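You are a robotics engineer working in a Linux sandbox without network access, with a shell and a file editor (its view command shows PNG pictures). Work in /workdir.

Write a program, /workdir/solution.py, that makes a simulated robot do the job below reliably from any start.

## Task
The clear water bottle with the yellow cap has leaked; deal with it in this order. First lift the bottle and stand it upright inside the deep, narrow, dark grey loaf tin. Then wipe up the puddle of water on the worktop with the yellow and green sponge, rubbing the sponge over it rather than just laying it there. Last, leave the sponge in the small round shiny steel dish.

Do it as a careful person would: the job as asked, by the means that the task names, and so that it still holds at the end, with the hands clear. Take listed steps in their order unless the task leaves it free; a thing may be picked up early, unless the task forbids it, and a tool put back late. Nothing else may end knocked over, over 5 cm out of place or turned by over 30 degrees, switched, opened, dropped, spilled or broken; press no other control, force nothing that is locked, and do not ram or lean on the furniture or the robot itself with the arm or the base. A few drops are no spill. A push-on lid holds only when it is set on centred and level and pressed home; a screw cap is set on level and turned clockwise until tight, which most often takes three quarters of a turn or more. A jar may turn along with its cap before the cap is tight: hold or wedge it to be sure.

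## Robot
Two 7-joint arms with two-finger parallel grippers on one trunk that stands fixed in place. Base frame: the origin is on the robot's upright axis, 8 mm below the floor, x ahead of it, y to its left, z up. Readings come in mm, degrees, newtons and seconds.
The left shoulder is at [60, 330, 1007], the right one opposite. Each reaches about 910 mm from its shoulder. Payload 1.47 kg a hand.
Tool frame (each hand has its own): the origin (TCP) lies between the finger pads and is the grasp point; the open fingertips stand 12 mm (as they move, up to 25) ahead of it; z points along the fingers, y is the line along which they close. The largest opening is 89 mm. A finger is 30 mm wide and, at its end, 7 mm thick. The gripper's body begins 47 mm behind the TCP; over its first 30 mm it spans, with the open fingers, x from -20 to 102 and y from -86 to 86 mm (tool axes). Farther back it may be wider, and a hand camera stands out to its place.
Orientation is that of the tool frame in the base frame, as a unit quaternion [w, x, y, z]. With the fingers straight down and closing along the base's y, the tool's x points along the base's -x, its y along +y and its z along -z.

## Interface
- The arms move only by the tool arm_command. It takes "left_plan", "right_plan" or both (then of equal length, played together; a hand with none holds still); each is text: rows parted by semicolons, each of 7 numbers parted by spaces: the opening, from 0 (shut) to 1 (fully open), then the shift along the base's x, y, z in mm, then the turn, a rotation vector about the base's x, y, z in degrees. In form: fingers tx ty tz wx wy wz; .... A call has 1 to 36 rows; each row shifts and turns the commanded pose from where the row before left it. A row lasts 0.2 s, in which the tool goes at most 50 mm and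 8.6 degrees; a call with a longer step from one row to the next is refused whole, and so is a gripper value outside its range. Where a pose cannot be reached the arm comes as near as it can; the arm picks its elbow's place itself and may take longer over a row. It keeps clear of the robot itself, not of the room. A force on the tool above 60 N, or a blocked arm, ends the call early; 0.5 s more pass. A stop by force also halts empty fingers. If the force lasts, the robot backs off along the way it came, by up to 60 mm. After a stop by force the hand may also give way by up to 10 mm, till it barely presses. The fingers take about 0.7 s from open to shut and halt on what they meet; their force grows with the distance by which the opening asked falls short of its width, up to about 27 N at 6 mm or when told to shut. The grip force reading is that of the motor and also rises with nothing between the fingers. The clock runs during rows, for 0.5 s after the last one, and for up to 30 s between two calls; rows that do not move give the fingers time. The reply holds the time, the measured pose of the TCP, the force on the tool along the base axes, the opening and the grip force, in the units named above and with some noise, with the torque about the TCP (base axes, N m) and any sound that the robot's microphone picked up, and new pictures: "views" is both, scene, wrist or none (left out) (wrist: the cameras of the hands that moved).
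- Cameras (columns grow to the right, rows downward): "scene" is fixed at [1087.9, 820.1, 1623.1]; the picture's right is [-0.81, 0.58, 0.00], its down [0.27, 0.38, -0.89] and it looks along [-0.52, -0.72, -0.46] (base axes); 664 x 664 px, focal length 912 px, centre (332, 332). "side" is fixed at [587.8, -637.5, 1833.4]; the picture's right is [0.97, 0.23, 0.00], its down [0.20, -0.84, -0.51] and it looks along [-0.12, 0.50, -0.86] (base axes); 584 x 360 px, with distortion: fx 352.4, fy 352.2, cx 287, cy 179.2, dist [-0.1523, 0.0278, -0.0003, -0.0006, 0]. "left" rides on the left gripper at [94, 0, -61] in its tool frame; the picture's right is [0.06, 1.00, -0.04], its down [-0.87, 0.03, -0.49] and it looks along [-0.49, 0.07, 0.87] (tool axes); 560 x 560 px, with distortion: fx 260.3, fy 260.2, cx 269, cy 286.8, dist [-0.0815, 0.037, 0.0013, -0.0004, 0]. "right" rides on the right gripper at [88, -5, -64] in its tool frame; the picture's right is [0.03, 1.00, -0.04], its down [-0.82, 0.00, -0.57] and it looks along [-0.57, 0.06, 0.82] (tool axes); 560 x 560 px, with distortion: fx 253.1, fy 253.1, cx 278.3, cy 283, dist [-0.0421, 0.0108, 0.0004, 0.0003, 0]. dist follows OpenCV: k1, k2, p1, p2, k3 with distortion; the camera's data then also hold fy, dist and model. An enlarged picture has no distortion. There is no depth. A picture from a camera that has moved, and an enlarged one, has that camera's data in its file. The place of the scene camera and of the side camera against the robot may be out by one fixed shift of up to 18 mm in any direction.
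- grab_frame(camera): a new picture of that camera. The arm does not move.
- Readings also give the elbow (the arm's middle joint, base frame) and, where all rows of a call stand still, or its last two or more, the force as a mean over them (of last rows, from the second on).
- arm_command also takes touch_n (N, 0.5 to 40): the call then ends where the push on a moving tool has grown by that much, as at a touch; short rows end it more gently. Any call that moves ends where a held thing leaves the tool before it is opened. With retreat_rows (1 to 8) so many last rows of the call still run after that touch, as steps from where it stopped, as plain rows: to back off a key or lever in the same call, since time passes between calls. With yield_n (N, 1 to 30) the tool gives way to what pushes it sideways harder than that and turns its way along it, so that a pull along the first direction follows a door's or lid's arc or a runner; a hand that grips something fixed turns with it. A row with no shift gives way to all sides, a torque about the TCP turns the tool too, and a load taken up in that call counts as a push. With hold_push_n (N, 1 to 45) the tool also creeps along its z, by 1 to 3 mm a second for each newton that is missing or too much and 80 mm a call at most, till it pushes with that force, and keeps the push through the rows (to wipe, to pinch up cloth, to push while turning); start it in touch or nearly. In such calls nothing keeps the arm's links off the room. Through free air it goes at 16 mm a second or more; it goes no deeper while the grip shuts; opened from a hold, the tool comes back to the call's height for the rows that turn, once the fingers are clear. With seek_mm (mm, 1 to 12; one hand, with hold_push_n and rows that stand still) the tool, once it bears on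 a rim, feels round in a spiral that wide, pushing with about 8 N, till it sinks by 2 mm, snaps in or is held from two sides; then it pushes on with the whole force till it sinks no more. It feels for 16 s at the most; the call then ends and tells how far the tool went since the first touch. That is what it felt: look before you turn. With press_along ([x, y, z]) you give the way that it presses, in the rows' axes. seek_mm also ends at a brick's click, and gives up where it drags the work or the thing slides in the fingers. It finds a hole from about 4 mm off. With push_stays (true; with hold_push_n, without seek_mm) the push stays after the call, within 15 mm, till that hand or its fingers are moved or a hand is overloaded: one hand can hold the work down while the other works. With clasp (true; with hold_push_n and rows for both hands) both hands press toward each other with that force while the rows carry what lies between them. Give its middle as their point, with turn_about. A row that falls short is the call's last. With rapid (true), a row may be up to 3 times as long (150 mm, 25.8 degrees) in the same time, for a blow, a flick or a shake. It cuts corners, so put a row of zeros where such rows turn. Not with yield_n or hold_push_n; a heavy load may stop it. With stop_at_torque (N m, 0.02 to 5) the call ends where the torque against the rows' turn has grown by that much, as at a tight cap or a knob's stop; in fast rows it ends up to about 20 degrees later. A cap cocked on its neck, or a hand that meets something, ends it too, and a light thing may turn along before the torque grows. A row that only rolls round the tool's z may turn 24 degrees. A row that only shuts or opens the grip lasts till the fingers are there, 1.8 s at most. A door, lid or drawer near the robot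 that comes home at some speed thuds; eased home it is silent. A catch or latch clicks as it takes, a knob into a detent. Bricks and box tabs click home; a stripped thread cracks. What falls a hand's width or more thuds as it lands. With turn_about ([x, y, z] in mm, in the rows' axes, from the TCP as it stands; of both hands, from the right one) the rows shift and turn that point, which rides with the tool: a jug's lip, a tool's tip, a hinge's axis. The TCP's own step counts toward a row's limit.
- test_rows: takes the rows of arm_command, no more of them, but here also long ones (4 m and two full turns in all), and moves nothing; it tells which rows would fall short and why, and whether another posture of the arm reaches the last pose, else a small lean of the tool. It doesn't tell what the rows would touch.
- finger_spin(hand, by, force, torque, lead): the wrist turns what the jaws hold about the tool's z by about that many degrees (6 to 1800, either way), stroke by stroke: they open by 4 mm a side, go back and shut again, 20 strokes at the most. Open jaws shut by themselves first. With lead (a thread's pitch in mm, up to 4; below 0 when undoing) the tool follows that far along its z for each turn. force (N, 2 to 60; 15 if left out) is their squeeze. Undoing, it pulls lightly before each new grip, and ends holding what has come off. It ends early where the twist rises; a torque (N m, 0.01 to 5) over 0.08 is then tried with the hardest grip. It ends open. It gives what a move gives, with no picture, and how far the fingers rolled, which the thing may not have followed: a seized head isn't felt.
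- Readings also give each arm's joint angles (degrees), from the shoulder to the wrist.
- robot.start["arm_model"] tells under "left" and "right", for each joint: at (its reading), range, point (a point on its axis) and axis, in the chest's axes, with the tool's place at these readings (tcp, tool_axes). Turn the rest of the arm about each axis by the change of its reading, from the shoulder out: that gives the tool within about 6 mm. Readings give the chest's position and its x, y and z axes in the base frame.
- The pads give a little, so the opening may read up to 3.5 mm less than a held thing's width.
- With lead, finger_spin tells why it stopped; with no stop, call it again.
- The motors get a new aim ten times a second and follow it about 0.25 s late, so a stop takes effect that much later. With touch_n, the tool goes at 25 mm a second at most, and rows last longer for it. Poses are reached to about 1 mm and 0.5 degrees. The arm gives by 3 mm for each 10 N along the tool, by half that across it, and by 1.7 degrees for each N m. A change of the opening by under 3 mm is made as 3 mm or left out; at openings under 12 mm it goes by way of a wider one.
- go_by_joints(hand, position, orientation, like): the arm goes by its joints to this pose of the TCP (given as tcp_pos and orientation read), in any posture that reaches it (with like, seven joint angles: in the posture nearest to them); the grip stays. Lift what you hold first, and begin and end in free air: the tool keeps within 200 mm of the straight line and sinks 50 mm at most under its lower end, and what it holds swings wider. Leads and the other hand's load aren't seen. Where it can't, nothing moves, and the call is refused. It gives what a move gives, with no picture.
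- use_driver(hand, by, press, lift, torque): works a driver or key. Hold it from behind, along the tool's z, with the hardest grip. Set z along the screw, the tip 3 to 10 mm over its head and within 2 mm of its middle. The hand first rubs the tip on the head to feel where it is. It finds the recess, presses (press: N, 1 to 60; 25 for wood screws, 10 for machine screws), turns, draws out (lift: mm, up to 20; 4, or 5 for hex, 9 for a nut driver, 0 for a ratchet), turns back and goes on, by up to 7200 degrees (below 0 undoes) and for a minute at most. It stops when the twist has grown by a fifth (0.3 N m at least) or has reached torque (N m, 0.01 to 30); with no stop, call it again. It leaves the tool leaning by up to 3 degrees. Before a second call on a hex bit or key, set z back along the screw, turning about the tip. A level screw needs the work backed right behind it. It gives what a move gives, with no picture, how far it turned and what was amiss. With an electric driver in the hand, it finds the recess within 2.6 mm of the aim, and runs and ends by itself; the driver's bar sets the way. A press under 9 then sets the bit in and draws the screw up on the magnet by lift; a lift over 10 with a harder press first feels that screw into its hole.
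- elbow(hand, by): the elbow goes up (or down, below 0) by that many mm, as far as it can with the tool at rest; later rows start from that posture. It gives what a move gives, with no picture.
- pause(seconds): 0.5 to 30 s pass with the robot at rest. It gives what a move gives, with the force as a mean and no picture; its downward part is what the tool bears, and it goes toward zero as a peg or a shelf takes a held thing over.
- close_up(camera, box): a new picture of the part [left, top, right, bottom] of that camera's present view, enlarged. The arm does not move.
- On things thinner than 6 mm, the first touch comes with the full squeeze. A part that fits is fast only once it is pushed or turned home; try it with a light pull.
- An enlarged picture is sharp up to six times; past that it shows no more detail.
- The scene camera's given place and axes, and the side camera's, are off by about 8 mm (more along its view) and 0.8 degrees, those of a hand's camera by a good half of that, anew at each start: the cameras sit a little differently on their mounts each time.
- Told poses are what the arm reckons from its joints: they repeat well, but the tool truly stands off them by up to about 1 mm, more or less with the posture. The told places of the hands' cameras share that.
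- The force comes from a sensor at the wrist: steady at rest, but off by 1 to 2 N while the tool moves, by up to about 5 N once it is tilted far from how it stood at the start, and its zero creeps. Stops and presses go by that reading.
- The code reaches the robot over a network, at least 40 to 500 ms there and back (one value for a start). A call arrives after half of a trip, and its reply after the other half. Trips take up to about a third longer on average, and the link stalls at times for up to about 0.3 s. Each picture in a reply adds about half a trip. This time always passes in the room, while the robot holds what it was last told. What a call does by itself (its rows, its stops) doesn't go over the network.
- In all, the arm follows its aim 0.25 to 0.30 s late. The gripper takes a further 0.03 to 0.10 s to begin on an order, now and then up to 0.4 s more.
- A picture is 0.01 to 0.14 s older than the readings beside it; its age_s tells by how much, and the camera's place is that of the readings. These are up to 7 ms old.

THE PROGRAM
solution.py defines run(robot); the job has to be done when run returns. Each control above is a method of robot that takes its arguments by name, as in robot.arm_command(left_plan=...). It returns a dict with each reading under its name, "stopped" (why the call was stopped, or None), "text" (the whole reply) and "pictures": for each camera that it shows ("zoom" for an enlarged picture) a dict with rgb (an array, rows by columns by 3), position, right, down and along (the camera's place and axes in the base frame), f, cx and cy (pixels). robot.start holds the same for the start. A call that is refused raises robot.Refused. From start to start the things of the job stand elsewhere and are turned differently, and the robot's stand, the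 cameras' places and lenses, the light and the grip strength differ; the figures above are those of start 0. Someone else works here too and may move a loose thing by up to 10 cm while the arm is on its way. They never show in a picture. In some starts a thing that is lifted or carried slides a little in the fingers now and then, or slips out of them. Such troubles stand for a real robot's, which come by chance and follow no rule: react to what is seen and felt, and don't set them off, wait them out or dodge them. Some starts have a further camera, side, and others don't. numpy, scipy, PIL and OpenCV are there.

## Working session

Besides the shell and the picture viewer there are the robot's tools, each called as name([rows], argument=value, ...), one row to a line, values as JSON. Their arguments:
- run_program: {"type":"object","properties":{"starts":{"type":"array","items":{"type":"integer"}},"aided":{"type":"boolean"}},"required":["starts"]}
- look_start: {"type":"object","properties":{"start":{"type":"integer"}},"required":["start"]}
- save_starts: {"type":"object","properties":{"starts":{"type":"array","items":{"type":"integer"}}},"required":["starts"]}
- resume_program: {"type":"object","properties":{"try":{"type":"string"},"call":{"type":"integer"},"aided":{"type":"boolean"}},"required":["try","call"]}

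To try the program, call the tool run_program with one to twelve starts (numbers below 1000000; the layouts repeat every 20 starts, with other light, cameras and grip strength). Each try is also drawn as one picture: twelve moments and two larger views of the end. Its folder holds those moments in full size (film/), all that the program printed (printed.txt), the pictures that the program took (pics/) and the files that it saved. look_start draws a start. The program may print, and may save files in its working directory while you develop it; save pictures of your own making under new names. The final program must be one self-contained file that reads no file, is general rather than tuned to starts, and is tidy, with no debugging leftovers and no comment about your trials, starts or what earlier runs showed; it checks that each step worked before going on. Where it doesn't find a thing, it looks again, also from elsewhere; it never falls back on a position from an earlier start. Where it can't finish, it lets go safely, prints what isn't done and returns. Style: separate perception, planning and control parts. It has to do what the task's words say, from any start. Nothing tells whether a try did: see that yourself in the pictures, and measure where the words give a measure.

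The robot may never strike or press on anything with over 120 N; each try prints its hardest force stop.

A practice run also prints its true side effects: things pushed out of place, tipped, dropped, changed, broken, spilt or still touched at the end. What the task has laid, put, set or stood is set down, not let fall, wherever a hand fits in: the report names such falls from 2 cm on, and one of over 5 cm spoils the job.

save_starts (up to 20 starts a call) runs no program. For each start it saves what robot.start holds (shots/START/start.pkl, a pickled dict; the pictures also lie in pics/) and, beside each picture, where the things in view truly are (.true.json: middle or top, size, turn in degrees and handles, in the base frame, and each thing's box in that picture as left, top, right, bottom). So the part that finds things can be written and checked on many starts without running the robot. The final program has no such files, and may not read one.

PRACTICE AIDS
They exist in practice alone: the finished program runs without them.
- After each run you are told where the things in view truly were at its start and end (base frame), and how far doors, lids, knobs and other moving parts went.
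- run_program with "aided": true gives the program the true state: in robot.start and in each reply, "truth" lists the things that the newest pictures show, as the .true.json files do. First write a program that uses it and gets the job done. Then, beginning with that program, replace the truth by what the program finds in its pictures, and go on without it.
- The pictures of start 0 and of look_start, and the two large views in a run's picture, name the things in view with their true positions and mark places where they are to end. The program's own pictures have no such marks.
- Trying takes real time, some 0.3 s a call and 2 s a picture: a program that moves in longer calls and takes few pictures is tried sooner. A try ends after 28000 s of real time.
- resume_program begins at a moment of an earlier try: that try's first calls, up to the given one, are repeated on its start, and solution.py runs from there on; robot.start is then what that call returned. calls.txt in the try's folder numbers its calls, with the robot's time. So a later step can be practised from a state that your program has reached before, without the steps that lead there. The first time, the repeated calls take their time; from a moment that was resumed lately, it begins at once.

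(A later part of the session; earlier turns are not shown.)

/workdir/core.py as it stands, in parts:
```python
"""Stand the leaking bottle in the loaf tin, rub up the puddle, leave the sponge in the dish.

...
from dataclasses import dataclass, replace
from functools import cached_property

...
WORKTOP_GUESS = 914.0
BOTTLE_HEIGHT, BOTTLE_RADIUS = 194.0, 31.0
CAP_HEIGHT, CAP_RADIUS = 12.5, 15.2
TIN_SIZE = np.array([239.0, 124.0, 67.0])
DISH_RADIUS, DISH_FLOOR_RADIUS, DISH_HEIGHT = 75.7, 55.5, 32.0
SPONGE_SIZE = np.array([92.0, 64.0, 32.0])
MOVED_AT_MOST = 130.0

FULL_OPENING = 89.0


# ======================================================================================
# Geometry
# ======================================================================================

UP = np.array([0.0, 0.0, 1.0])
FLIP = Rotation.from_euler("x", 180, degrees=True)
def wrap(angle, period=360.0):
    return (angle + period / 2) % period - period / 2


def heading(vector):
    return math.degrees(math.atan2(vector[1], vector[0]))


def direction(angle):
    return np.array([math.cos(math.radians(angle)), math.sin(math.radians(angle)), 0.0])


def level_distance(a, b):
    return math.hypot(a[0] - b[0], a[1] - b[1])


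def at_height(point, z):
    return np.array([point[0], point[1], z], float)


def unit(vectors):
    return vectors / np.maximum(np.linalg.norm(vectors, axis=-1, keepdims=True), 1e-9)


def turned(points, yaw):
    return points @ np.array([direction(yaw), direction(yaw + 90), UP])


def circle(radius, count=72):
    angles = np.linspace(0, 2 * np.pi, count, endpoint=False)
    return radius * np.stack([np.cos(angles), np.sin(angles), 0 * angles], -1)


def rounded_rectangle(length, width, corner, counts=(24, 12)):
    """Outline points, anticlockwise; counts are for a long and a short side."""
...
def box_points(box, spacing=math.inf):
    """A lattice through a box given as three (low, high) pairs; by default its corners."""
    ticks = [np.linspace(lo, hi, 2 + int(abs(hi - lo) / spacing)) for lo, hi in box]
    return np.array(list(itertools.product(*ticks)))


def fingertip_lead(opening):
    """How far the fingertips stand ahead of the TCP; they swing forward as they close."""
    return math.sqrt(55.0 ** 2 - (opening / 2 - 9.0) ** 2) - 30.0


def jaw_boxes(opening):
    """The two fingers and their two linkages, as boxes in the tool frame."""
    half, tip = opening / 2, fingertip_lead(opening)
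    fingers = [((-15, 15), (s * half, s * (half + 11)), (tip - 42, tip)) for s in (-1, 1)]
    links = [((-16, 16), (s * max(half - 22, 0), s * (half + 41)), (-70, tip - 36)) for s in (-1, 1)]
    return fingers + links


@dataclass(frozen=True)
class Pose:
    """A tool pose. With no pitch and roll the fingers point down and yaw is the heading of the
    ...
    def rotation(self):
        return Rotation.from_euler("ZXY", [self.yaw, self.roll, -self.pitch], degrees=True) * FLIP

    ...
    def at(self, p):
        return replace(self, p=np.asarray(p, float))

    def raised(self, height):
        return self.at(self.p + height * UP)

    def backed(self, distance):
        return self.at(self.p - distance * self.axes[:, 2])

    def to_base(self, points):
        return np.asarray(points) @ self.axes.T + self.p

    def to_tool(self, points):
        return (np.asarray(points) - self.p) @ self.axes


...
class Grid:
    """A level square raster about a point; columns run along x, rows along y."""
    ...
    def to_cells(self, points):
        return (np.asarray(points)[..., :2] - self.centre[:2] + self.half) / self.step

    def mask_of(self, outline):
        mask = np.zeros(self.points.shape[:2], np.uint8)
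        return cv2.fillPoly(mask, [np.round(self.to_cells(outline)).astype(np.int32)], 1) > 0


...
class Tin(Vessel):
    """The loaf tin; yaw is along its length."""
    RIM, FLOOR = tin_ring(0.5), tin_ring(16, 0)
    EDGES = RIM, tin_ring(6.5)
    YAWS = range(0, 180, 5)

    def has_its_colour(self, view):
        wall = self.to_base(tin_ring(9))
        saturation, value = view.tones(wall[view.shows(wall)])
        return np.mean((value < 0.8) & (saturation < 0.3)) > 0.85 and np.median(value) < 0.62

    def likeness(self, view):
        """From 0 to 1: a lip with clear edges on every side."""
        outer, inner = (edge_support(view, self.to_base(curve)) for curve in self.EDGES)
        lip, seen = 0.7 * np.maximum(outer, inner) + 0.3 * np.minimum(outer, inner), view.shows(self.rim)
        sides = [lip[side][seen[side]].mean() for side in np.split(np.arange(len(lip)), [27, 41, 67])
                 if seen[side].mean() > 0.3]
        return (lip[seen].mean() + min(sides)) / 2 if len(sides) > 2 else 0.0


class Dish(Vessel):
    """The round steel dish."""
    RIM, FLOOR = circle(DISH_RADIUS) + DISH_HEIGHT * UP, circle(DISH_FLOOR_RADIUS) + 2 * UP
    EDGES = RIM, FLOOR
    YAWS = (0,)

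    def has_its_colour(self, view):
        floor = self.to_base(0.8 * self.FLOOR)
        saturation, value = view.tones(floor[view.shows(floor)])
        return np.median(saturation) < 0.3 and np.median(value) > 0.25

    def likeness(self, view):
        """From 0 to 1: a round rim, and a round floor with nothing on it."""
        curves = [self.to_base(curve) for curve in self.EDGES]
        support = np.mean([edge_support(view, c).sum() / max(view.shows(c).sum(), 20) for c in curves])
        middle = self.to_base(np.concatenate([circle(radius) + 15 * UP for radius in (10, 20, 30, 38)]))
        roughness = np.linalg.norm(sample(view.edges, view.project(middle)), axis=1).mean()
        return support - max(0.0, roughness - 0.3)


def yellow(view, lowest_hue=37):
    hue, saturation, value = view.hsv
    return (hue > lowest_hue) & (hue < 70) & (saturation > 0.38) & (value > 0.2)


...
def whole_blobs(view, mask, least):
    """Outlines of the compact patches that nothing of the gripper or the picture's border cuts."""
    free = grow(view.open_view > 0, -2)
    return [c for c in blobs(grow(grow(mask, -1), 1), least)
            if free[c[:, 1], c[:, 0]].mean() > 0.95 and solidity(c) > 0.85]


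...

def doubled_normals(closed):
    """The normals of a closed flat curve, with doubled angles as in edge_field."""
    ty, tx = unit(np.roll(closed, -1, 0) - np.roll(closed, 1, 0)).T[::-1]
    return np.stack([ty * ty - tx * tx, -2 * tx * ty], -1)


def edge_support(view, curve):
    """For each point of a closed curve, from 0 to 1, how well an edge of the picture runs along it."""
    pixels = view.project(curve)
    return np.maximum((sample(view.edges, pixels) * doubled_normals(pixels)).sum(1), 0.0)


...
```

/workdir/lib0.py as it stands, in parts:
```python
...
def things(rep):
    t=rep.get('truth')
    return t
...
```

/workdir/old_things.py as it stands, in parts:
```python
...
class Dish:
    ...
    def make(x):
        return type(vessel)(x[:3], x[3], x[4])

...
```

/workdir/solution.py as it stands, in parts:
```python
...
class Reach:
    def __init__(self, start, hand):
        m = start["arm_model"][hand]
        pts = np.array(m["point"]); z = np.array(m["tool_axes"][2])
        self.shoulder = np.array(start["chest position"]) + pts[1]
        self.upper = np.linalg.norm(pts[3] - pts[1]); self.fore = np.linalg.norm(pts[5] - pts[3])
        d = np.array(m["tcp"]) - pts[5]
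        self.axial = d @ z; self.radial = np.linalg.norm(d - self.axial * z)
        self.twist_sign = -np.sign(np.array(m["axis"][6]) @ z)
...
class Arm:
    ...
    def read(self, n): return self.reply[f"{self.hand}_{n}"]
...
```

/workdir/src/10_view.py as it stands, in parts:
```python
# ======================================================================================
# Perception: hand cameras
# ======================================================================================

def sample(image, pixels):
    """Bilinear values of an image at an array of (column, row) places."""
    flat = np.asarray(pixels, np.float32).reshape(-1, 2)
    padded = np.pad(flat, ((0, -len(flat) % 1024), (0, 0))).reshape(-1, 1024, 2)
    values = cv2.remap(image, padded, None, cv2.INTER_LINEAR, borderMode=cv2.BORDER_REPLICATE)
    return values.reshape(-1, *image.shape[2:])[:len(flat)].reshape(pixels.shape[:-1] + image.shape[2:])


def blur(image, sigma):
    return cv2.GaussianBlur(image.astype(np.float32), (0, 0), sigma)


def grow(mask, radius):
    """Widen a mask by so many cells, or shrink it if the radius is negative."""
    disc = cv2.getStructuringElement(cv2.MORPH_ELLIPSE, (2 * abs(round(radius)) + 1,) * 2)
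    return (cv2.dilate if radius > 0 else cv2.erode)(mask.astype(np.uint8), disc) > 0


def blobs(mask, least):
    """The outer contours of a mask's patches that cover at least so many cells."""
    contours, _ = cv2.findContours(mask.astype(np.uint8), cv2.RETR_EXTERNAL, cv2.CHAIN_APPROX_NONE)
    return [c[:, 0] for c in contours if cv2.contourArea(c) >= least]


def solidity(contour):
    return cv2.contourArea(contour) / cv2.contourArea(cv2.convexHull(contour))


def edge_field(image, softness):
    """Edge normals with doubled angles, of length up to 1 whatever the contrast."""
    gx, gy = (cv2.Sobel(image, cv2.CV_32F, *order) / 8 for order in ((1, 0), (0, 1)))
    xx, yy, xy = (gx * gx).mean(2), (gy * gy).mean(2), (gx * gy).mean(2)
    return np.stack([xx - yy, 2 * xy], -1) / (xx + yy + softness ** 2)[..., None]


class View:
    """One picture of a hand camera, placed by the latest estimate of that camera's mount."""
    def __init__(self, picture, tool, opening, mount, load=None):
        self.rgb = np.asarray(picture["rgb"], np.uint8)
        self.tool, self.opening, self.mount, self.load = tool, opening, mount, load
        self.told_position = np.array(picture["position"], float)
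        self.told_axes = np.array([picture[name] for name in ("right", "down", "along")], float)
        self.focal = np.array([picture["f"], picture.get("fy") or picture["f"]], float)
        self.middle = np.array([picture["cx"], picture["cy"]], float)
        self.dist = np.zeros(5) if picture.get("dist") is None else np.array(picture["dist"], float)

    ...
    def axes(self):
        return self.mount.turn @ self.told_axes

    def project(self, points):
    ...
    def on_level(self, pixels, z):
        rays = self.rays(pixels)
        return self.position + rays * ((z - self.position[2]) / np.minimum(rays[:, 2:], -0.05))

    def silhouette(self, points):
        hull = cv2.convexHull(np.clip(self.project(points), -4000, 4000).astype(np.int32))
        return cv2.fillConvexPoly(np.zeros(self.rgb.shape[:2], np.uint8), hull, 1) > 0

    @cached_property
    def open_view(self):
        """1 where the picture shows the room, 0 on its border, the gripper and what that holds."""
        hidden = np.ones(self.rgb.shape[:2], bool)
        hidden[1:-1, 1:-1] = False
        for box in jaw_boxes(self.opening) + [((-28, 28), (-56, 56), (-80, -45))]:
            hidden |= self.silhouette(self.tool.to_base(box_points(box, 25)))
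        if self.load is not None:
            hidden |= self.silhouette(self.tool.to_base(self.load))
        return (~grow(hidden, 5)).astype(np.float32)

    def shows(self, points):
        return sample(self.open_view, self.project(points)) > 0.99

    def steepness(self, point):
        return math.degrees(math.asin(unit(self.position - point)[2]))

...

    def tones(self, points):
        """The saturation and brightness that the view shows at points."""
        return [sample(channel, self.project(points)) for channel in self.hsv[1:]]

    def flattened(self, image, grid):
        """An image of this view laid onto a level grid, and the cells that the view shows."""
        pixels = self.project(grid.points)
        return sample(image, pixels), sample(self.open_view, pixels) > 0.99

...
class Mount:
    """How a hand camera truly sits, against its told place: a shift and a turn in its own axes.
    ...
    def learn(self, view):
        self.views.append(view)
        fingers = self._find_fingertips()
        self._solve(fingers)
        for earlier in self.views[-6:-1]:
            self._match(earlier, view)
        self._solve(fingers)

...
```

```bash
cd /workdir && export OMP_NUM_THREADS=1 OPENBLAS_NUM_THREADS=1 && python - <<'E'
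s=open('src/00_head.py').read()
s=s.replace('''    def to_base(self, points):
        return np.asarray(points) @ self.axes.T + self.p
''','''    def backed_to(self, z):
        return self.backed(max(0.0, (self.p[2] - z) / self.axes[2, 2]))

    def to_base(self, points):
        return np.asarray(points) @ self.axes.T + self.p
''')
open('src/00_head.py','w').write(s)

s=open('src/10_view.py').read()
s=s.replace('''    def tones(self, points):''','''    @cached_property
    def bare(self):
        """Where the picture shows the bare worktop, in light or shade."""
        _, saturation, value = self.hsv
        return grow((value > 0.42) & (saturation < 0.16), -1)

    def tones(self, points):''')
s=s.replace("Mount:\n","Mount:\n").replace("tool, self.opening, self.mount, self.load = tool, opening, mount, load","tool, self.opening, self.mount, self.load = tool, opening, mount, load")
open('src/10_view.py','w').write(s)

s=open('src/20_things.py').read()
a=s.index("@dataclass(frozen=True)\nclass Vessel:");b=s.index("def yellow(");c=s.index("def doubled_normals(")
vessels=s[a:b]+s[c:]
open('src/25_vessels.py','w').write('''
# ======================================================================================
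# Perception: the tin and the dish, by their edges
# ======================================================================================

'''+vessels)
E
cat > src/20_things.py <<'E'

# ======================================================================================
# Perception: the bottle and the sponge, by their colours
# ======================================================================================

@dataclass(frozen=True)
class Sighting:
    """A thing as one view shows it, with its outline in pixels; of two, the greater merit wins."""
    thing: object
    view: View
    outline: np.ndarray
    merit: float


def best_of(sightings):
    return max((s for s in sightings if s.merit > 0), key=lambda s: s.merit, default=None)


def within_range(thing, last_seen):
    return last_seen is None or level_distance(thing.place, last_seen.place) < MOVED_AT_MOST


def yellow(view, lowest_hue=37, lowest_saturation=0.38):
    hue, saturation, value = view.hsv
    return (hue > lowest_hue) & (hue < 70) & (saturation > lowest_saturation) & (value > 0.2)


def green(view):
    hue, saturation, value = view.hsv
    return (hue >= 70) & (hue < 170) & (saturation > 0.14) & (saturation * value > 0.055)


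def whole_blobs(view, mask, least):
    """Outlines of the compact patches that nothing of the gripper or the picture's border cuts."""
    free = grow(view.open_view > 0, -2)
    return [c for c in blobs(grow(grow(mask, -1), 1), least)
            if free[c[:, 1], c[:, 0]].mean() > 0.95 and solidity(c) > 0.85]


def fit_silhouettes(outlines, make, start, spread):
    """Fit a convex thing to (view, outline) pairs; gives the thing and its misfit in pixels."""
    ways = circle(1, 36)[:, :2].T
    seen = [(view, (outline @ ways).max(0) + 0.3) for view, outline in outlines]
    start = np.asarray(start, float)

    def misfit(x):
        solid = make(x).solid
        return np.concatenate([(view.project(solid) @ ways).max(0) - extent for view, extent in seen])

    x = least_squares(lambda x: np.r_[misfit(x), 2 * (x - start) / spread], start,
                      loss="soft_l1", x_scale=spread, max_nfev=25).x
    return make(x), np.sqrt(np.mean(misfit(x) ** 2))


@dataclass(frozen=True)
class Bottle:
    """The bottle, placed by the top of its yellow cap, which is all that shows well of it."""
    place: np.ndarray
    scale: float = 1.0

    @property
    def solid(self):
        ring = circle(CAP_RADIUS, 32)
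        return self.place + self.scale * np.concatenate([0.92 * ring, ring - 1.5 * UP, ring - CAP_HEIGHT * UP])

    @property
    def body(self):
        rings = [(CAP_RADIUS + 2, 0), (BOTTLE_RADIUS + 2, 65), (BOTTLE_RADIUS + 2, BOTTLE_HEIGHT)]
        return self.place + self.scale * np.concatenate([circle(r, 16) - depth * UP for r, depth in rings])

    def fitted(self, outlines):
        return fit_silhouettes(outlines, lambda x: Bottle(x[:3], x[3]), [*self.place, 1.0], [200, 200, 15, 0.04])

    @classmethod
    def spot(cls, view, worktop, last_seen):
        found, z = [], worktop + BOTTLE_HEIGHT
        near_green = grow(grow(green(view), -2), 5)
        for limits in itertools.product((35, 39, 43, 47), (0.25, 0.4)):
            for outline in whole_blobs(view, yellow(view, *limits), 60):
                footprint = view.on_level(outline, z - CAP_HEIGHT / 2)
                width = min(cv2.minAreaRect(footprint[:, :2].astype(np.float32))[1])
                guess = cls(at_height(footprint.mean(0), z))
                if (22 < width < 42 and within_range(guess, last_seen)
                        and near_green[outline[:, 1], outline[:, 0]].mean() < 0.25):
                    bottle, misfit = guess.fitted([(view, outline)])
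                    doubt = misfit / math.sqrt(cv2.contourArea(outline)) + abs(bottle.scale - 1) / 8
                    found.append(Sighting(bottle, view, outline, 0.06 - doubt))
        return best_of(found)


@dataclass(frozen=True)
class Sponge:
    """The sponge as it lies, placed by the middle of its underside; yaw is along its length."""
    place: np.ndarray
    yaw: float
    size: np.ndarray

    @property
    def solid(self):
        outline = self.place + turned(rounded_rectangle(*self.size[:2], 7.0, (2, 2)), self.yaw)
        return np.concatenate([outline + UP, outline + (self.size[2] - 1) * UP])

    def fitted(self, outlines):
        height_spread = 30 if len(outlines) > 1 else 4
        return fit_silhouettes(outlines, lambda x: Sponge(x[:3], x[3], x[4:]), [*self.place, self.yaw, *self.size],
                               [200, 200, height_spread, 90, 3, 2, 0.7])

    def shows_in(self, view):
        """Whether a view, however near, has the sponge's colours where the sponge should be."""
        expected = view.silhouette(self.solid) & (view.open_view > 0)
        return (green(view) | yellow(view, 33, 0.25))[expected].sum() > 0.75 * expected.sum()

    @classmethod
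    def spot(cls, view, worktop, last_seen):
        found, greens = [], green(view)
        for lowest_hue in (38, 45):
            for outline in whole_blobs(view, grow(grow(greens | yellow(view, lowest_hue), 1), -1), 250):
                footprint = view.on_level(outline, worktop + SPONGE_SIZE[2])[:, :2].astype(np.float32)
                centre, sides, angle = cv2.minAreaRect(footprint)
                flat = cls(at_height(centre, worktop), angle + 90 * (sides[0] < sides[1]), SPONGE_SIZE)
                if not (25 < min(sides) < 115 and 70 < max(sides) < 150 and within_range(flat, last_seen)):
                    continue
                patch = cv2.fillPoly(np.zeros(greens.shape, np.uint8), [outline], 1) > 0
                on_edge = replace(flat, size=SPONGE_SIZE[[0, 2, 1]])
                for guess in (flat, replace(flat, yaw=flat.yaw + 90), on_edge):
                    sponge, misfit = guess.fitted([(view, outline)])
                    doubt = (misfit / math.sqrt(patch.sum()) + np.abs(sponge.size - guess.size).sum() / 1200
                             + 0.01 * (guess is on_edge) + 0.012 * (greens[patch].mean() < 0.1))
                    found.append(Sighting(sponge, view, outline, 0.035 - doubt))
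        return best_of(found)

E
cat > src/25_vessels.py <<'E'

# ======================================================================================
# Perception: the tin and the dish, by their edges
# ======================================================================================

def doubled_normals(closed):
    """The normals of a closed flat curve, with doubled angles as in edge_field."""
    tx, ty = unit(np.roll(closed, -1, 0) - np.roll(closed, 1, 0)).T
    return np.stack([ty * ty - tx * tx, -2 * tx * ty], -1)


def edge_support(view, curve):
    """For each point of a closed curve, from 0 to 1, how well an edge of the picture runs along it."""
    pixels = view.project(curve)
    return np.maximum((sample(view.edges, pixels) * doubled_normals(pixels)).sum(1), 0.0)


@dataclass(frozen=True)
class Vessel:
    """An open vessel, placed by the middle of its underside.

    Each kind has the curves RIM, FLOOR and EDGES in its own frame, and the YAWS to try."""
    place: np.ndarray
    yaw: float = 0.0
    scale: float = 1.0

    def to_base(self, points):
        return self.place + self.scale * turned(points, self.yaw)

    def to_own(self, points):
        return turned(points - self.place, -self.yaw) / self.scale

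    @property
    def rim(self):
        return self.to_base(self.RIM)

    @property
    def solid(self):
        return self.to_base(np.concatenate([self.RIM, self.FLOOR]))

    def snapped(self, view, scale):
        """The vessel nudged, in ever smaller steps, till its edges lie best on the picture's."""
        def support(v):
            return sum(edge_support(view, v.to_base(c)).sum() for c in v.EDGES) - (50 * (v.scale - scale)) ** 2

        best, three = self, (0, -1, 1)
        nudges = list(itertools.product(three, three, three if len(self.YAWS) > 1 else (0,), three))
        for step in (4.0, 2.5, 1.5, 0.8):
            best = max((type(self)(best.to_base(step * np.array([x, y, 0.0])), best.yaw + step * turn / 2,
                                   best.scale + step * swell / 130) for x, y, turn, swell in nudges), key=support)
        return best

    def shows_in(self, view):
        """Whether what a view shows of the rim, however little, lies where it should."""
        vessel = self.snapped(view, self.scale)
        return edge_support(view, vessel.rim).sum() >= 0.45 * view.shows(vessel.rim).sum() - 2

    @classmethod
    def candidates(cls, view, grid):
        """The places on a grid at rim height where a view's edges follow the rim, best first."""
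        flat, shown = view.flattened(blur(view.log_colour, 0.8), grid)
        field = blur(edge_field(flat, 0.02) * grow(shown, -1)[..., None], 1.0)
        stamp = Grid(np.zeros(3), 148.0, grid.step)
        shapes = [cls(-cls.RIM[0, 2] * UP, yaw, scale) for yaw in cls.YAWS for scale in (0.97, 1.03)]
        best, which = np.full(shown.shape, -1.0, np.float32), np.zeros(shown.shape, int)
        for index, shape in enumerate(shapes):
            cells = stamp.to_cells(shape.rim)
            kernel = np.zeros(stamp.points.shape[:2] + (2,), np.float32)
            kernel[tuple(np.round(cells[:, ::-1]).astype(int).T)] = doubled_normals(cells) / len(cells)
            score = sum(cv2.filter2D(field[..., i], -1, kernel[..., i], borderType=cv2.BORDER_CONSTANT)
                        for i in (0, 1))
            which[score > best] = index
            best = np.maximum(best, score)
        peaks = np.argwhere((best == ndimage.maximum_filter(best, 5)) & (best > 0.15))
        for row, column in sorted(peaks, key=lambda peak: -best[tuple(peak)])[:100]:
            shape = shapes[which[row, column]]
            yield replace(shape, place=shape.place + grid.to_base([column, row]))

    @classmethod
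    def spot(cls, view, worktop, last_seen):
        """Near where it was last seen it may be half hidden; elsewhere most of it must show."""
        def possible(vessel):
            shown = min(view.shows(vessel.to_base(curve)).mean() for curve in (cls.RIM, 0.8 * cls.FLOOR))
            return (shown > (0.5 if last_seen else 0.75) and view.steepness(vessel.place) > 42
                    and within_range(vessel, last_seen) and vessel.has_its_colour(view))

        level = worktop + cls.RIM[0, 2]
        if last_seen:
            unmoved = [replace(last_seen, place=at_height(last_seen.place, worktop))]
            grid, scale = Grid(at_height(last_seen.place, level), 280.0, 4.0), last_seen.scale
        else:
            unmoved, grid, scale = [], view.field(level, 4.0), 1.0
        rough = itertools.islice(filter(possible, itertools.chain(unmoved, cls.candidates(view, grid))), 5)
        fine = filter(possible, (vessel.snapped(view, scale) for vessel in rough))
        return best_of(Sighting(v, view, view.project(v.rim), v.likeness(view) - 0.65) for v in fine)


def tin_ring(inset, height=TIN_SIZE[2] - 2):
    return rounded_rectangle(*(TIN_SIZE[:2] - 2 * inset), max(16.0 - inset, 6.0)) + height * UP


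class Tin(Vessel):
    """The loaf tin; yaw is along its length."""
    RIM, FLOOR = tin_ring(0.5), tin_ring(TIN_TAPER, 0)
    EDGES = RIM, tin_ring(6.5)
    YAWS = range(0, 180, 5)

    def has_its_colour(self, view):
        wall = self.to_base(tin_ring(9))
        saturation, value = view.tones(wall[view.shows(wall)])
        return np.mean((value < 0.8) & (saturation < 0.3)) > 0.8 and np.median(value) < 0.62

    def likeness(self, view):
        """From 0 to 1: a lip with clear edges on every side."""
        outer, inner = (edge_support(view, self.to_base(curve)) for curve in self.EDGES)
        lip, seen = 0.7 * np.maximum(outer, inner) + 0.3 * np.minimum(outer, inner), view.shows(self.rim)
        sides = [lip[side][seen[side]].mean() for side in np.split(np.arange(len(lip)), [27, 41, 67])
                 if seen[side].mean() > 0.3]
        return (lip[seen].mean() + min(sides)) / 2 if len(sides) > 2 else 0.0

    def distance(self, points):
        """How far points are from the tin, taken as a solid block; below zero within it."""
        own = self.to_own(points)
        taper = TIN_TAPER * np.clip(1 - own[..., 2:] / TIN_SIZE[2], 0, 1)
        return np.maximum((np.abs(own[..., :2]) - TIN_SIZE[:2] / 2 + taper).max(-1), own[..., 2] - TIN_SIZE[2])


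class Dish(Vessel):
    """The round steel dish."""
    RIM, FLOOR = circle(DISH_RADIUS) + DISH_HEIGHT * UP, circle(DISH_FLOOR_RADIUS) + 2 * UP
    EDGES = RIM, FLOOR
    YAWS = (0,)

    def has_its_colour(self, view):
        floor = self.to_base(0.8 * self.FLOOR)
        saturation, value = view.tones(floor[view.shows(floor)])
        return np.median(saturation) < 0.3 and np.median(value) > 0.25

    def likeness(self, view):
        """From 0 to 1: a round rim, and a round floor with nothing on it."""
        curves = [self.to_base(curve) for curve in self.EDGES]
        support = np.mean([edge_support(view, c).sum() / max(view.shows(c).sum(), 20) for c in curves])
        middle = self.to_base(np.concatenate([circle(radius) + 15 * UP for radius in (10, 20, 30, 38)]))
        roughness = np.linalg.norm(sample(view.edges, view.project(middle)), axis=1).mean()
        return support - max(0.0, roughness - 0.3)

    def distance(self, points):
        """How far points are from the dish, taken as a solid block; below zero within it."""
        own = self.to_own(points)
        radius = np.interp(own[..., 2], [0, DISH_HEIGHT], [DISH_FLOOR_RADIUS, DISH_RADIUS])
        return np.maximum(np.linalg.norm(own[..., :2], axis=-1) - radius, own[..., 2] - DISH_HEIGHT)

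E
cat > src/30_puddle.py <<'E'

# ======================================================================================
# Perception: the puddle
# ======================================================================================

def wetness_maps(view, grid):
    """Water makes the worktop bluer and darker: a map of each, on about the same scale,
    and the cells that show plain worktop, wet or dry."""
    flat, shown = view.flattened(view.log_colour, grid)
    plain = shown & (flat.mean(2) > -0.55) & (np.ptp(flat, axis=2) < 0.17)
    return blur(flat[..., 1:].mean(2) - flat[..., 0], 1.2), blur(-0.3 * flat.mean(2), 0.8), plain


@dataclass(frozen=True)
class Puddle:
    outline: np.ndarray

    @property
    def place(self):
        return self.outline.mean(0)

    @classmethod
    def spot(cls, view, worktop, last_seen):
        """A sharply bounded wet patch with calm worktop round it; shadows count less, having no tint."""
        grid = Grid(at_height(last_seen.place, worktop), 130.0, 2.0) if last_seen else view.field(worktop, 2.0)
        bluer, darker, plain = wetness_maps(view, grid)
        calm = (plain & (np.abs(darker - blur(darker, 3)) < 0.008)).astype(np.float32)
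        found = []
        for wetness, level in itertools.product((bluer, darker), np.arange(-0.06, 0.13, 0.006)):
            for cells in blobs(grow(grow(plain & (wetness > level), -1), 1), 1500 / grid.step ** 2):
                sides = np.array(cv2.minAreaRect(cells)[1]) * grid.step
                if solidity(cells) < 0.9 or sides.min() < 38 or sides.max() > 150:
                    continue
                outline, out = grid.to_base(cells), unit(cells - cells.mean(0))
                step, tint = (sample(m, cells - 2 * out) - sample(m, cells + 2.5 * out) for m in (wetness, bluer))
                contrast = np.percentile(step * (step < 0.12) * sample(calm, cells + 7 * out), 35)
                contrast *= 1.0 if abs(np.median(tint)) > 0.015 else 0.5
                inside = grid.mask_of(outline)
                if plain[inside].mean() > 0.97 and calm[grow(inside, -4)].mean() > 0.35:
                    found.append(Sighting(cls(outline), view, view.project(outline), contrast - 0.009))
        return best_of(found)

    def wet_share(self, view):
        """The part of the puddle that a view still shows wetter than the worktop round it."""
        grid = Grid(self.place, 110.0, 2.0)
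        bluer, darker, plain = wetness_maps(view, grid)
        inside, plain = grid.mask_of(self.outline), grow(plain, -3)
        around = grow(inside, 14) & ~grow(inside, 4) & plain
        x, y = np.moveaxis(grid.points[..., :2] - self.place[:2], -1, 0) / 100
        terms = np.stack([x ** 0, x, y], -1)
        tint, shade = (blur(m - terms @ np.linalg.lstsq(terms[around], m[around], rcond=None)[0], 1.2)
                       for m in (bluer, darker))
        return np.mean(((np.abs(tint) > 0.014) & (shade > 0) & plain)[inside])


# ======================================================================================
# Perception: what is known of the scene
# ======================================================================================

class Scene:
    """The latest estimates of the worktop's level and of each kind of thing."""

    def __init__(self):
        self.worktop = WORKTOP_GUESS
        self.things, self.sightings, self.views = {}, {}, []

    def __contains__(self, kind):
        return kind in self.things

    def __getitem__(self, kind):
        return self.things[kind]

    def forget(self, kind):
        self.things.pop(kind, None)

    def expect(self, thing):
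        self.things[type(thing)] = thing

    def _note(self, sighting):
        self.expect(sighting.thing)
        self.sightings[type(sighting.thing)] = [sighting]

    def search(self, kind, views):
        """Look for a thing anywhere in some views."""
        sighting = best_of(filter(None, (kind.spot(view, self.worktop, None) for view in views)))
        if sighting:
            self._note(sighting)

    def relocate(self, kind, view):
        """Look for a thing near where it was; tells whether it was found."""
        sighting = kind.spot(view, self.worktop, self[kind])
        if sighting:
            self._note(sighting)
        return sighting is not None

    def triangulate(self, kind, view):
        """Place the bottle or sponge exactly, by this view and those since it was relocated.

        Tells whether they agree, as they do unless the thing has moved."""
        sighting = kind.spot(view, self.worktop, self[kind])
        if sighting is None:
            return False
        self.sightings[kind].append(sighting)
        thing, misfit = self[kind].fitted([(s.view, s.outline) for s in self.sightings[kind]])
        agreed = misfit < 2.2 and np.linalg.norm(thing.place - sighting.thing.place) < 16
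        self.expect(thing if agreed else sighting.thing)
        return agreed

E
cat > src/40_plan.py <<'E'

# ======================================================================================
# Planning
# ======================================================================================

class Setback(Exception):
    """A step did not go as planned and has to be tried anew."""


def cheapest(options, cost, purpose):
    price, option = min(((cost(option), option) for option in options), key=lambda o: o[0], default=(math.inf, None))
    if math.isinf(price):
        raise Setback(f"no way found to {purpose}")
    return option


class Reach:
    """How one arm stands for a tool pose, reckoned from its model with the elbow up."""

    def __init__(self, start, hand):
        model = start["arm_model"][hand]
        joints, tool_axis = np.array(model["point"], float), np.array(model["tool_axes"][2], float)
        self.hand = hand
        self.shoulder = np.array(start["chest position"], float) + joints[1]
        self.upper_arm, self.forearm = np.linalg.norm(np.diff(joints[1::2], axis=0), axis=1)
        wrist_to_tcp = np.array(model["tcp"], float) - joints[5]
        self.hand_length = wrist_to_tcp @ tool_axis
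        self.wrist_offset = np.linalg.norm(wrist_to_tcp - self.hand_length * tool_axis)
        self.twist_sign = -np.sign(np.array(model["axis"][6]) @ tool_axis)

    def azimuth(self, point):
        return heading(point - self.shoulder)

    def twist(self, pose):
        """About the last joint's angle: the tool's yaw against the way the arm points."""
        return wrap(pose.yaw - self.azimuth(pose.backed(self.hand_length).p))

    def elbow_and_wrist(self, pose):
        axis, flange = pose.axes[:, 2], pose.backed(self.hand_length).p - self.shoulder
        wrist = flange - self.wrist_offset * unit(flange - (flange @ axis) * axis)
        span, way = np.linalg.norm(wrist), unit(wrist)
        along = (self.upper_arm ** 2 + span ** 2 - self.forearm ** 2) / (2 * span)
        elbow = along * way + math.sqrt(max(self.upper_arm ** 2 - along ** 2, 0.0)) * unit(UP - way[2] * way)
        return self.shoulder + elbow, self.shoulder + wrist

    def strain(self, pose):
        """Near zero for an easy pose, above one near the arm's limits, infinite beyond them."""
        elbow, wrist = self.elbow_and_wrist(pose)
        span, twist = np.linalg.norm(wrist - self.shoulder), self.twist(pose)
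        slack = min(self.upper_arm + self.forearm - span, span - 190)
        bend = math.degrees(math.acos(unit(wrist - elbow) @ pose.axes[:, 2]))
        across = -np.sign(self.shoulder[1]) * self.azimuth(wrist)
        if slack < 6 or bend < 15 or abs(twist) > 145 or across > 70:
            return math.inf
        return (twist / 100) ** 2 + max(0, 1.5 - slack / 40) ** 2 + max(0, 2.5 - bend / 20) ** 2

    def between(self, start, goal, fractions, last_joint=None):
        """Poses on the way from start to goal, swinging about the shoulder and unwinding the wrist."""
        twist = self.twist(start)
        if last_joint is not None:
            twist += 360 * round((self.twist_sign * last_joint - twist) / 360)
        first, last = (np.array([self.azimuth(q.p), level_distance(q.p, self.shoulder), q.p[2],
                                 self.azimuth(q.backed(self.hand_length).p) + wound, q.pitch, q.roll])
                       for q, wound in ((start, twist), (goal, self.twist(goal))))
        return [Pose(at_height(self.shoulder + radius * direction(azimuth), z), *angles)
                for azimuth, radius, z, *angles in first + np.outer(fractions, last - first)]

    @property
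    def rest_pose(self):
        outward = math.copysign(30, self.shoulder[1])
        return Pose(self.shoulder + 300 * direction(outward) + 260 * UP, outward)


@lru_cache
def hand_points(opening):
    """Points all through the gripper, its camera and the wrist (tool frame)."""
    body = [((-36, 36), (-56, 56), (-130, -47)), ((66, 112), (-24, 24), (-85, -42)),
            ((-65, -40), (-30, 30), (-130, -90)), ((-42, 42), (-42, 42), (-290, -150))]
    return np.concatenate([box_points(box, 14) for box in jaw_boxes(opening)] + [box_points(box, 40) for box in body])


class Obstacles:
    """What a hand must keep clear of: the things of the job by their shapes, and all else as
    the space that none of the latest views shows against the bare worktop."""

    def __init__(self, scene):
        self.worktop, self.things, self.views = scene.worktop, dict(scene.things), scene.views[-5:]

    @cached_property
    def clear_parts(self):
        known = [self.things[kind].solid for kind in (Tin, Dish, Sponge) if kind in self.things]
        return [np.any([view.bare, *(grow(view.silhouette(solid), 4) for solid in known)], axis=0) * view.open_view
                for view in self.views]

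    def clutter(self, points):
        """About how many of the points lie in unknown things, few of which are tall."""
        clear = np.max([sample(part, view.project(points)) for view, part in zip(self.views, self.clear_parts)], axis=0)
        return ((1 - clear) * np.interp(points[..., 2] - self.worktop, [25, 55, 130], [1.0, 0.15, 0.0])).sum(-1)

    def vessel_gap(self, kind, points):
        return self.things[kind].distance(points).min(-1) if kind in self.things else math.inf

    def bottle_gap(self, points):
        if Bottle not in self.things:
            return math.inf
        offsets = points - self.things[Bottle].place
        radius = np.interp(-offsets[..., 2], [20, 65], [CAP_RADIUS + 2, BOTTLE_RADIUS + 2])
        return np.maximum(np.linalg.norm(offsets[..., :2], axis=-1) - radius, offsets[..., 2]).min(-1)

    def spares_bottle(self, reach, pose, points):
        """Whether the arm, and these points of the hand and its load, stay well off the bottle."""
        elbow, wrist = reach.elbow_and_wrist(pose)
        bones = np.concatenate([np.linspace(reach.shoulder, elbow, 10), np.linspace(elbow, wrist, 12)])
        return self.bottle_gap(bones) > 80 and self.bottle_gap(pose.to_base(points)) > 22


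@dataclass(frozen=True)
class Hold:
    """A way to hold a thing: the arm, the tool's pose with the thing unturned at the origin,
    and the opening with which the fingers go round it."""
    reach: Reach
    tool: Pose
    opening: float

    def pose(self, place, yaw):
        return replace(self.tool, p=place + turned(self.tool.p, yaw), yaw=self.tool.yaw + yaw)


def plan_survey(reaches):
    """Poses from which the hand cameras look over all that the arms reach, the middle first."""
    for outward, radius in ((-12, 540), (30, 540), (75, 540), (-35, 680), (10, 680), (52, 680)):
        for reach in reaches:
            azimuth = outward * np.sign(reach.shoulder[1])
            aim = at_height(reach.shoulder + radius * direction(azimuth), WORKTOP_GUESS)
            yield reach, Pose(aim, azimuth, 25).backed(410)


def plan_look(reaches, target, distance, side, obstacles, points):
    """An arm and a pose that have target in the open part of the picture, turned by about side."""
    def option(reach, turn, pitch, farther):
        pose, depth = Pose(target, reach.azimuth(target) + side + turn, pitch), distance + farther
        pose = pose.at(pose.to_base([0.2 * depth - 78, 0, -depth]))
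        cost = (reach.strain(pose) + abs(turn) / 30 + abs(pitch - 20) / 15 + farther / 25
                + level_distance(target, reach.shoulder) / 200)
        return reach, pose, cost if math.isfinite(cost) and obstacles.spares_bottle(reach, pose, points) else math.inf

    choices = itertools.product(reaches, range(-75, 76, 25), (0, 10, 20, 30, 40), (0, 60, 120))
    return cheapest(itertools.starmap(option, choices), lambda o: o[2], "look there")[:2]


def plan_route(reach, start, goal, obstacles, points):
    """Stops on the way to goal: over the low things, and over the bottle if it is in the way."""
    for height in (135, BOTTLE_HEIGHT + 85):
        stops = [pose.backed_to(obstacles.worktop + height) for pose in (start, goal)]
        if all(obstacles.spares_bottle(reach, q, points) for q in reach.between(*stops, np.linspace(0, 1, 25))):
            break
    return stops + [goal]


def plan_bottle_move(reaches, bottle, tin):
    """A hold on the cap from above, and the yaws for taking the bottle and for setting it down."""
    def strain(hold, place, yaw):
        pose = hold.pose(at_height(place, bottle.place[2]), yaw)
        return max(hold.reach.strain(q) for q in (pose, pose.raised(BOTTLE_LIFT), pose.backed(60)))

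    def option(reach, pitch):
        hold = Hold(reach, Pose(-CAP_GRIP_DEPTH * UP, 0, pitch), FULL_OPENING)
        ends = [min((strain(hold, thing.place, yaw), yaw) for yaw in range(0, 360, 15)) for thing in (bottle, tin)]
        return hold, ends[0][1], ends[1][1], ends[0][0] + ends[1][0] + abs(pitch - 15) / 15

    options = itertools.starmap(option, itertools.product(reaches, range(0, 56, 5)))
    return cheapest(options, lambda o: o[3], "reach both the bottle and the tin")[:3]


def squeezed_width(sponge):
    return round(0.66 * sponge.size[1])


def sponge_holds(reach, sponge):
    """Holds across the sponge's width, the fingertips just clear of its underside, each with a
    price for being less sure than the plain one."""
    width, lead = sponge.size[1], fingertip_lead(squeezed_width(sponge))
    for yaw, pitch, roll in itertools.product((0, 180), range(0, 51, 10), (0, -7, 7, -14, 14)):
        for slide, play in itertools.product((0, -10, 10, -20, 20), (18, 10)):
            tool = Pose(np.zeros(3), yaw, pitch, roll).backed(lead - 13)
            lowest = min(tool.to_base(hand_points(o))[:, 2].min() for o in (squeezed_width(sponge), round(width + play)))
            rise = max(FINGERTIP_CLEARANCE - lowest, sponge.size[2] - 30)
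            yield (Hold(reach, tool.at(tool.p + [slide, 0, rise]), round(width + play)),
                   ((pitch - 15) / 25) ** 2 + abs(roll) / 7 + abs(slide) / 15 + (18 - play) / 12)


def plan_sponge_hold(reaches, sponge, goals, obstacles, failed):
    """A hold that is clear of the neighbours and also serves at the goals; failed holds are shunned."""
    @lru_cache(None)
    def strain_at_goals(reach, pitch, roll):
        return sum(min(reach.strain(Pose(goal + 30 * UP, yaw, pitch, roll)) for yaw in range(0, 360, 20))
                   for goal in goals)

    def cost(option):
        hold, price = option
        reach, pose, hand = hold.reach, hold.pose(sponge.place, sponge.yaw), hand_points(hold.opening)
        price += max(reach.strain(pose), reach.strain(pose.backed(90))) + strain_at_goals(reach, pose.pitch, pose.roll)
        if math.isinf(price) or not all(obstacles.spares_bottle(reach, pose.backed(d), hand) for d in (0, 100)):
            return math.inf
        points = np.concatenate([pose.backed(d).to_base(hand) for d in (0, 25)])
        crowding = sum(max(0, 6 - obstacles.vessel_gap(kind, points)) for kind in (Tin, Dish))
        shunning = sum(8 * math.exp(-np.linalg.norm(pose.to_base(hand[::9]) - q.to_base(hand[::9]), axis=1).mean() / 40)
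                       for q in failed)
        return price + obstacles.clutter(points) / 2 + crowding + shunning

    options = (option for reach in reaches for option in sponge_holds(reach, sponge))
    return cheapest(options, cost, "take the sponge")[0]


def lanes_over(puddle):
    """Points that zigzag over the puddle, first along it and then across it."""
    middle, outline = puddle.place, puddle.outline[:, :2].astype(np.float32)
    lengthwise = heading(np.linalg.svd(puddle.outline - middle, full_matrices=False)[2][0])
    ticks = np.arange(-100.0, 101.0, 4.0)
    zigzag = np.array([(along * (-1) ** i, across, 0) for i, across in enumerate(ticks[1::3]) for along in ticks])
    points = middle + np.concatenate([turned(zigzag, lengthwise + turn) for turn in (0, 90)])
    return np.array([p for p in points if cv2.pointPolygonTest(outline, tuple(p[:2]), True) > -4])


def plan_wipe(hold, size, puddle, obstacles):
    """Tool poses that rub the sponge over every part of the puddle, shying from what stands near."""
    reach, middle = hold.reach, at_height(puddle.place, obstacles.worktop)
    wet = lanes_over(puddle) * [1, 1, 0] + obstacles.worktop * UP
    spots = Grid(middle, 56.0, 7.0).points.reshape(-1, 3)
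    stray = np.linalg.norm(spots - (0.3 * middle + 0.7 * wet)[:, None], axis=2)
    sides = rounded_rectangle(size[0] + 6, size[1] + 6, 8.0, (7, 5))
    load = hold.tool.to_tool(np.concatenate([sides + 6 * UP, sides + (size[2] - 3) * UP]))
    body = np.concatenate([load, hand_points(round(0.7 * size[1]))])

    def option(yaw):
        pose = hold.pose(middle, yaw)
        if math.isinf(reach.strain(pose)):
            return None, math.inf
        points = pose.to_base(body) + (spots - middle)[:, None]
        crowding = (obstacles.clutter(points) + np.maximum(0, 3 - obstacles.vessel_gap(Dish, points)) / 2
                    + np.maximum(0, 5 - obstacles.vessel_gap(Tin, points))
                    + 10 * np.maximum(0, 22 - obstacles.bottle_gap(points)))
        uncovered = np.maximum(0, (np.abs(turned(wet[:, None] - spots, -yaw))[..., :2] - size[:2] / 2).max(2) + 6)
        costs = stray / 15 + crowding + 3 * uncovered
        places = ndimage.gaussian_filter1d(spots[costs.argmin(1)], 0.8, axis=0)[::2]
        poses = [hold.pose(place, yaw) for place in places]
        if not all(obstacles.spares_bottle(reach, q, load) for q in poses[::4]):
            return None, math.inf
        return poses, costs.min(1).mean() + costs.min(1).max() / 2 + max(map(reach.strain, poses[::4]))

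    return cheapest(map(option, range(0, 360, 15)), lambda o: o[1], "rub over the puddle")[0]


def plan_sponge_drop(hold, dish, obstacles):
    """The pose that has the sponge in the middle of the dish."""
    def cost(pose):
        hand = hand_points(hold.opening)
        if not all(obstacles.spares_bottle(hold.reach, pose.backed(d), hand) for d in (0, 120)):
            return math.inf
        return (hold.reach.strain(pose) + hold.reach.strain(pose.backed(120)) + obstacles.clutter(pose.to_base(hand)) / 2
                + max(0, 10 - obstacles.vessel_gap(Tin, pose.to_base(hand))))

    return cheapest((hold.pose(dish.place + 2 * UP, yaw) for yaw in range(0, 360, 15)), cost, "reach the dish")

E
cat > src/50_control.py <<'E'

# ======================================================================================
# Control
# ======================================================================================

class Arm:
    """One arm with its gripper and camera."""
    MOST_ROWS, MOST_TURN = 36, 8.0

    def __init__(self, robot, hand):
        self.robot, self.hand = robot, hand
        self.reach, self.mount = Reach(robot.start, hand), Mount()
        self.readings = robot.start
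        self.asked_opening = FULL_OPENING
        self.load = None
        if hand in robot.start["pictures"]:
            self._view_of(robot.start)

    def _read(self, name):
        return self.readings[f"{self.hand}_{name}"]

    @property
    def pose(self):
        w, x, y, z = self._read("orientation")
        yaw, roll, pitch = (Rotation.from_quat([x, y, z, w]) * FLIP).as_euler("ZXY", degrees=True)
        return Pose(np.array(self._read("tcp_pos"), float), yaw, -pitch, roll)

    @property
    def opening(self):
        return self._read("opening")

    @property
    def grips_something(self):
        return self.opening > max(self.asked_opening, 12) and self._read("grip_force") > 1.5

    @property
    def points(self):
        """Points of the hand and of what it holds (tool frame)."""
        hand = hand_points(round(self.opening))
        return hand if self.load is None else np.concatenate([hand, self.load])

    def _view_of(self, reply):
        view = View(reply["pictures"][self.hand], self.pose, self.opening, self.mount, self.load)
        if self.opening > FULL_OPENING - 2 and len(self.mount.views) < 7:
            self.mount.learn(view)
        return view

    def look(self):
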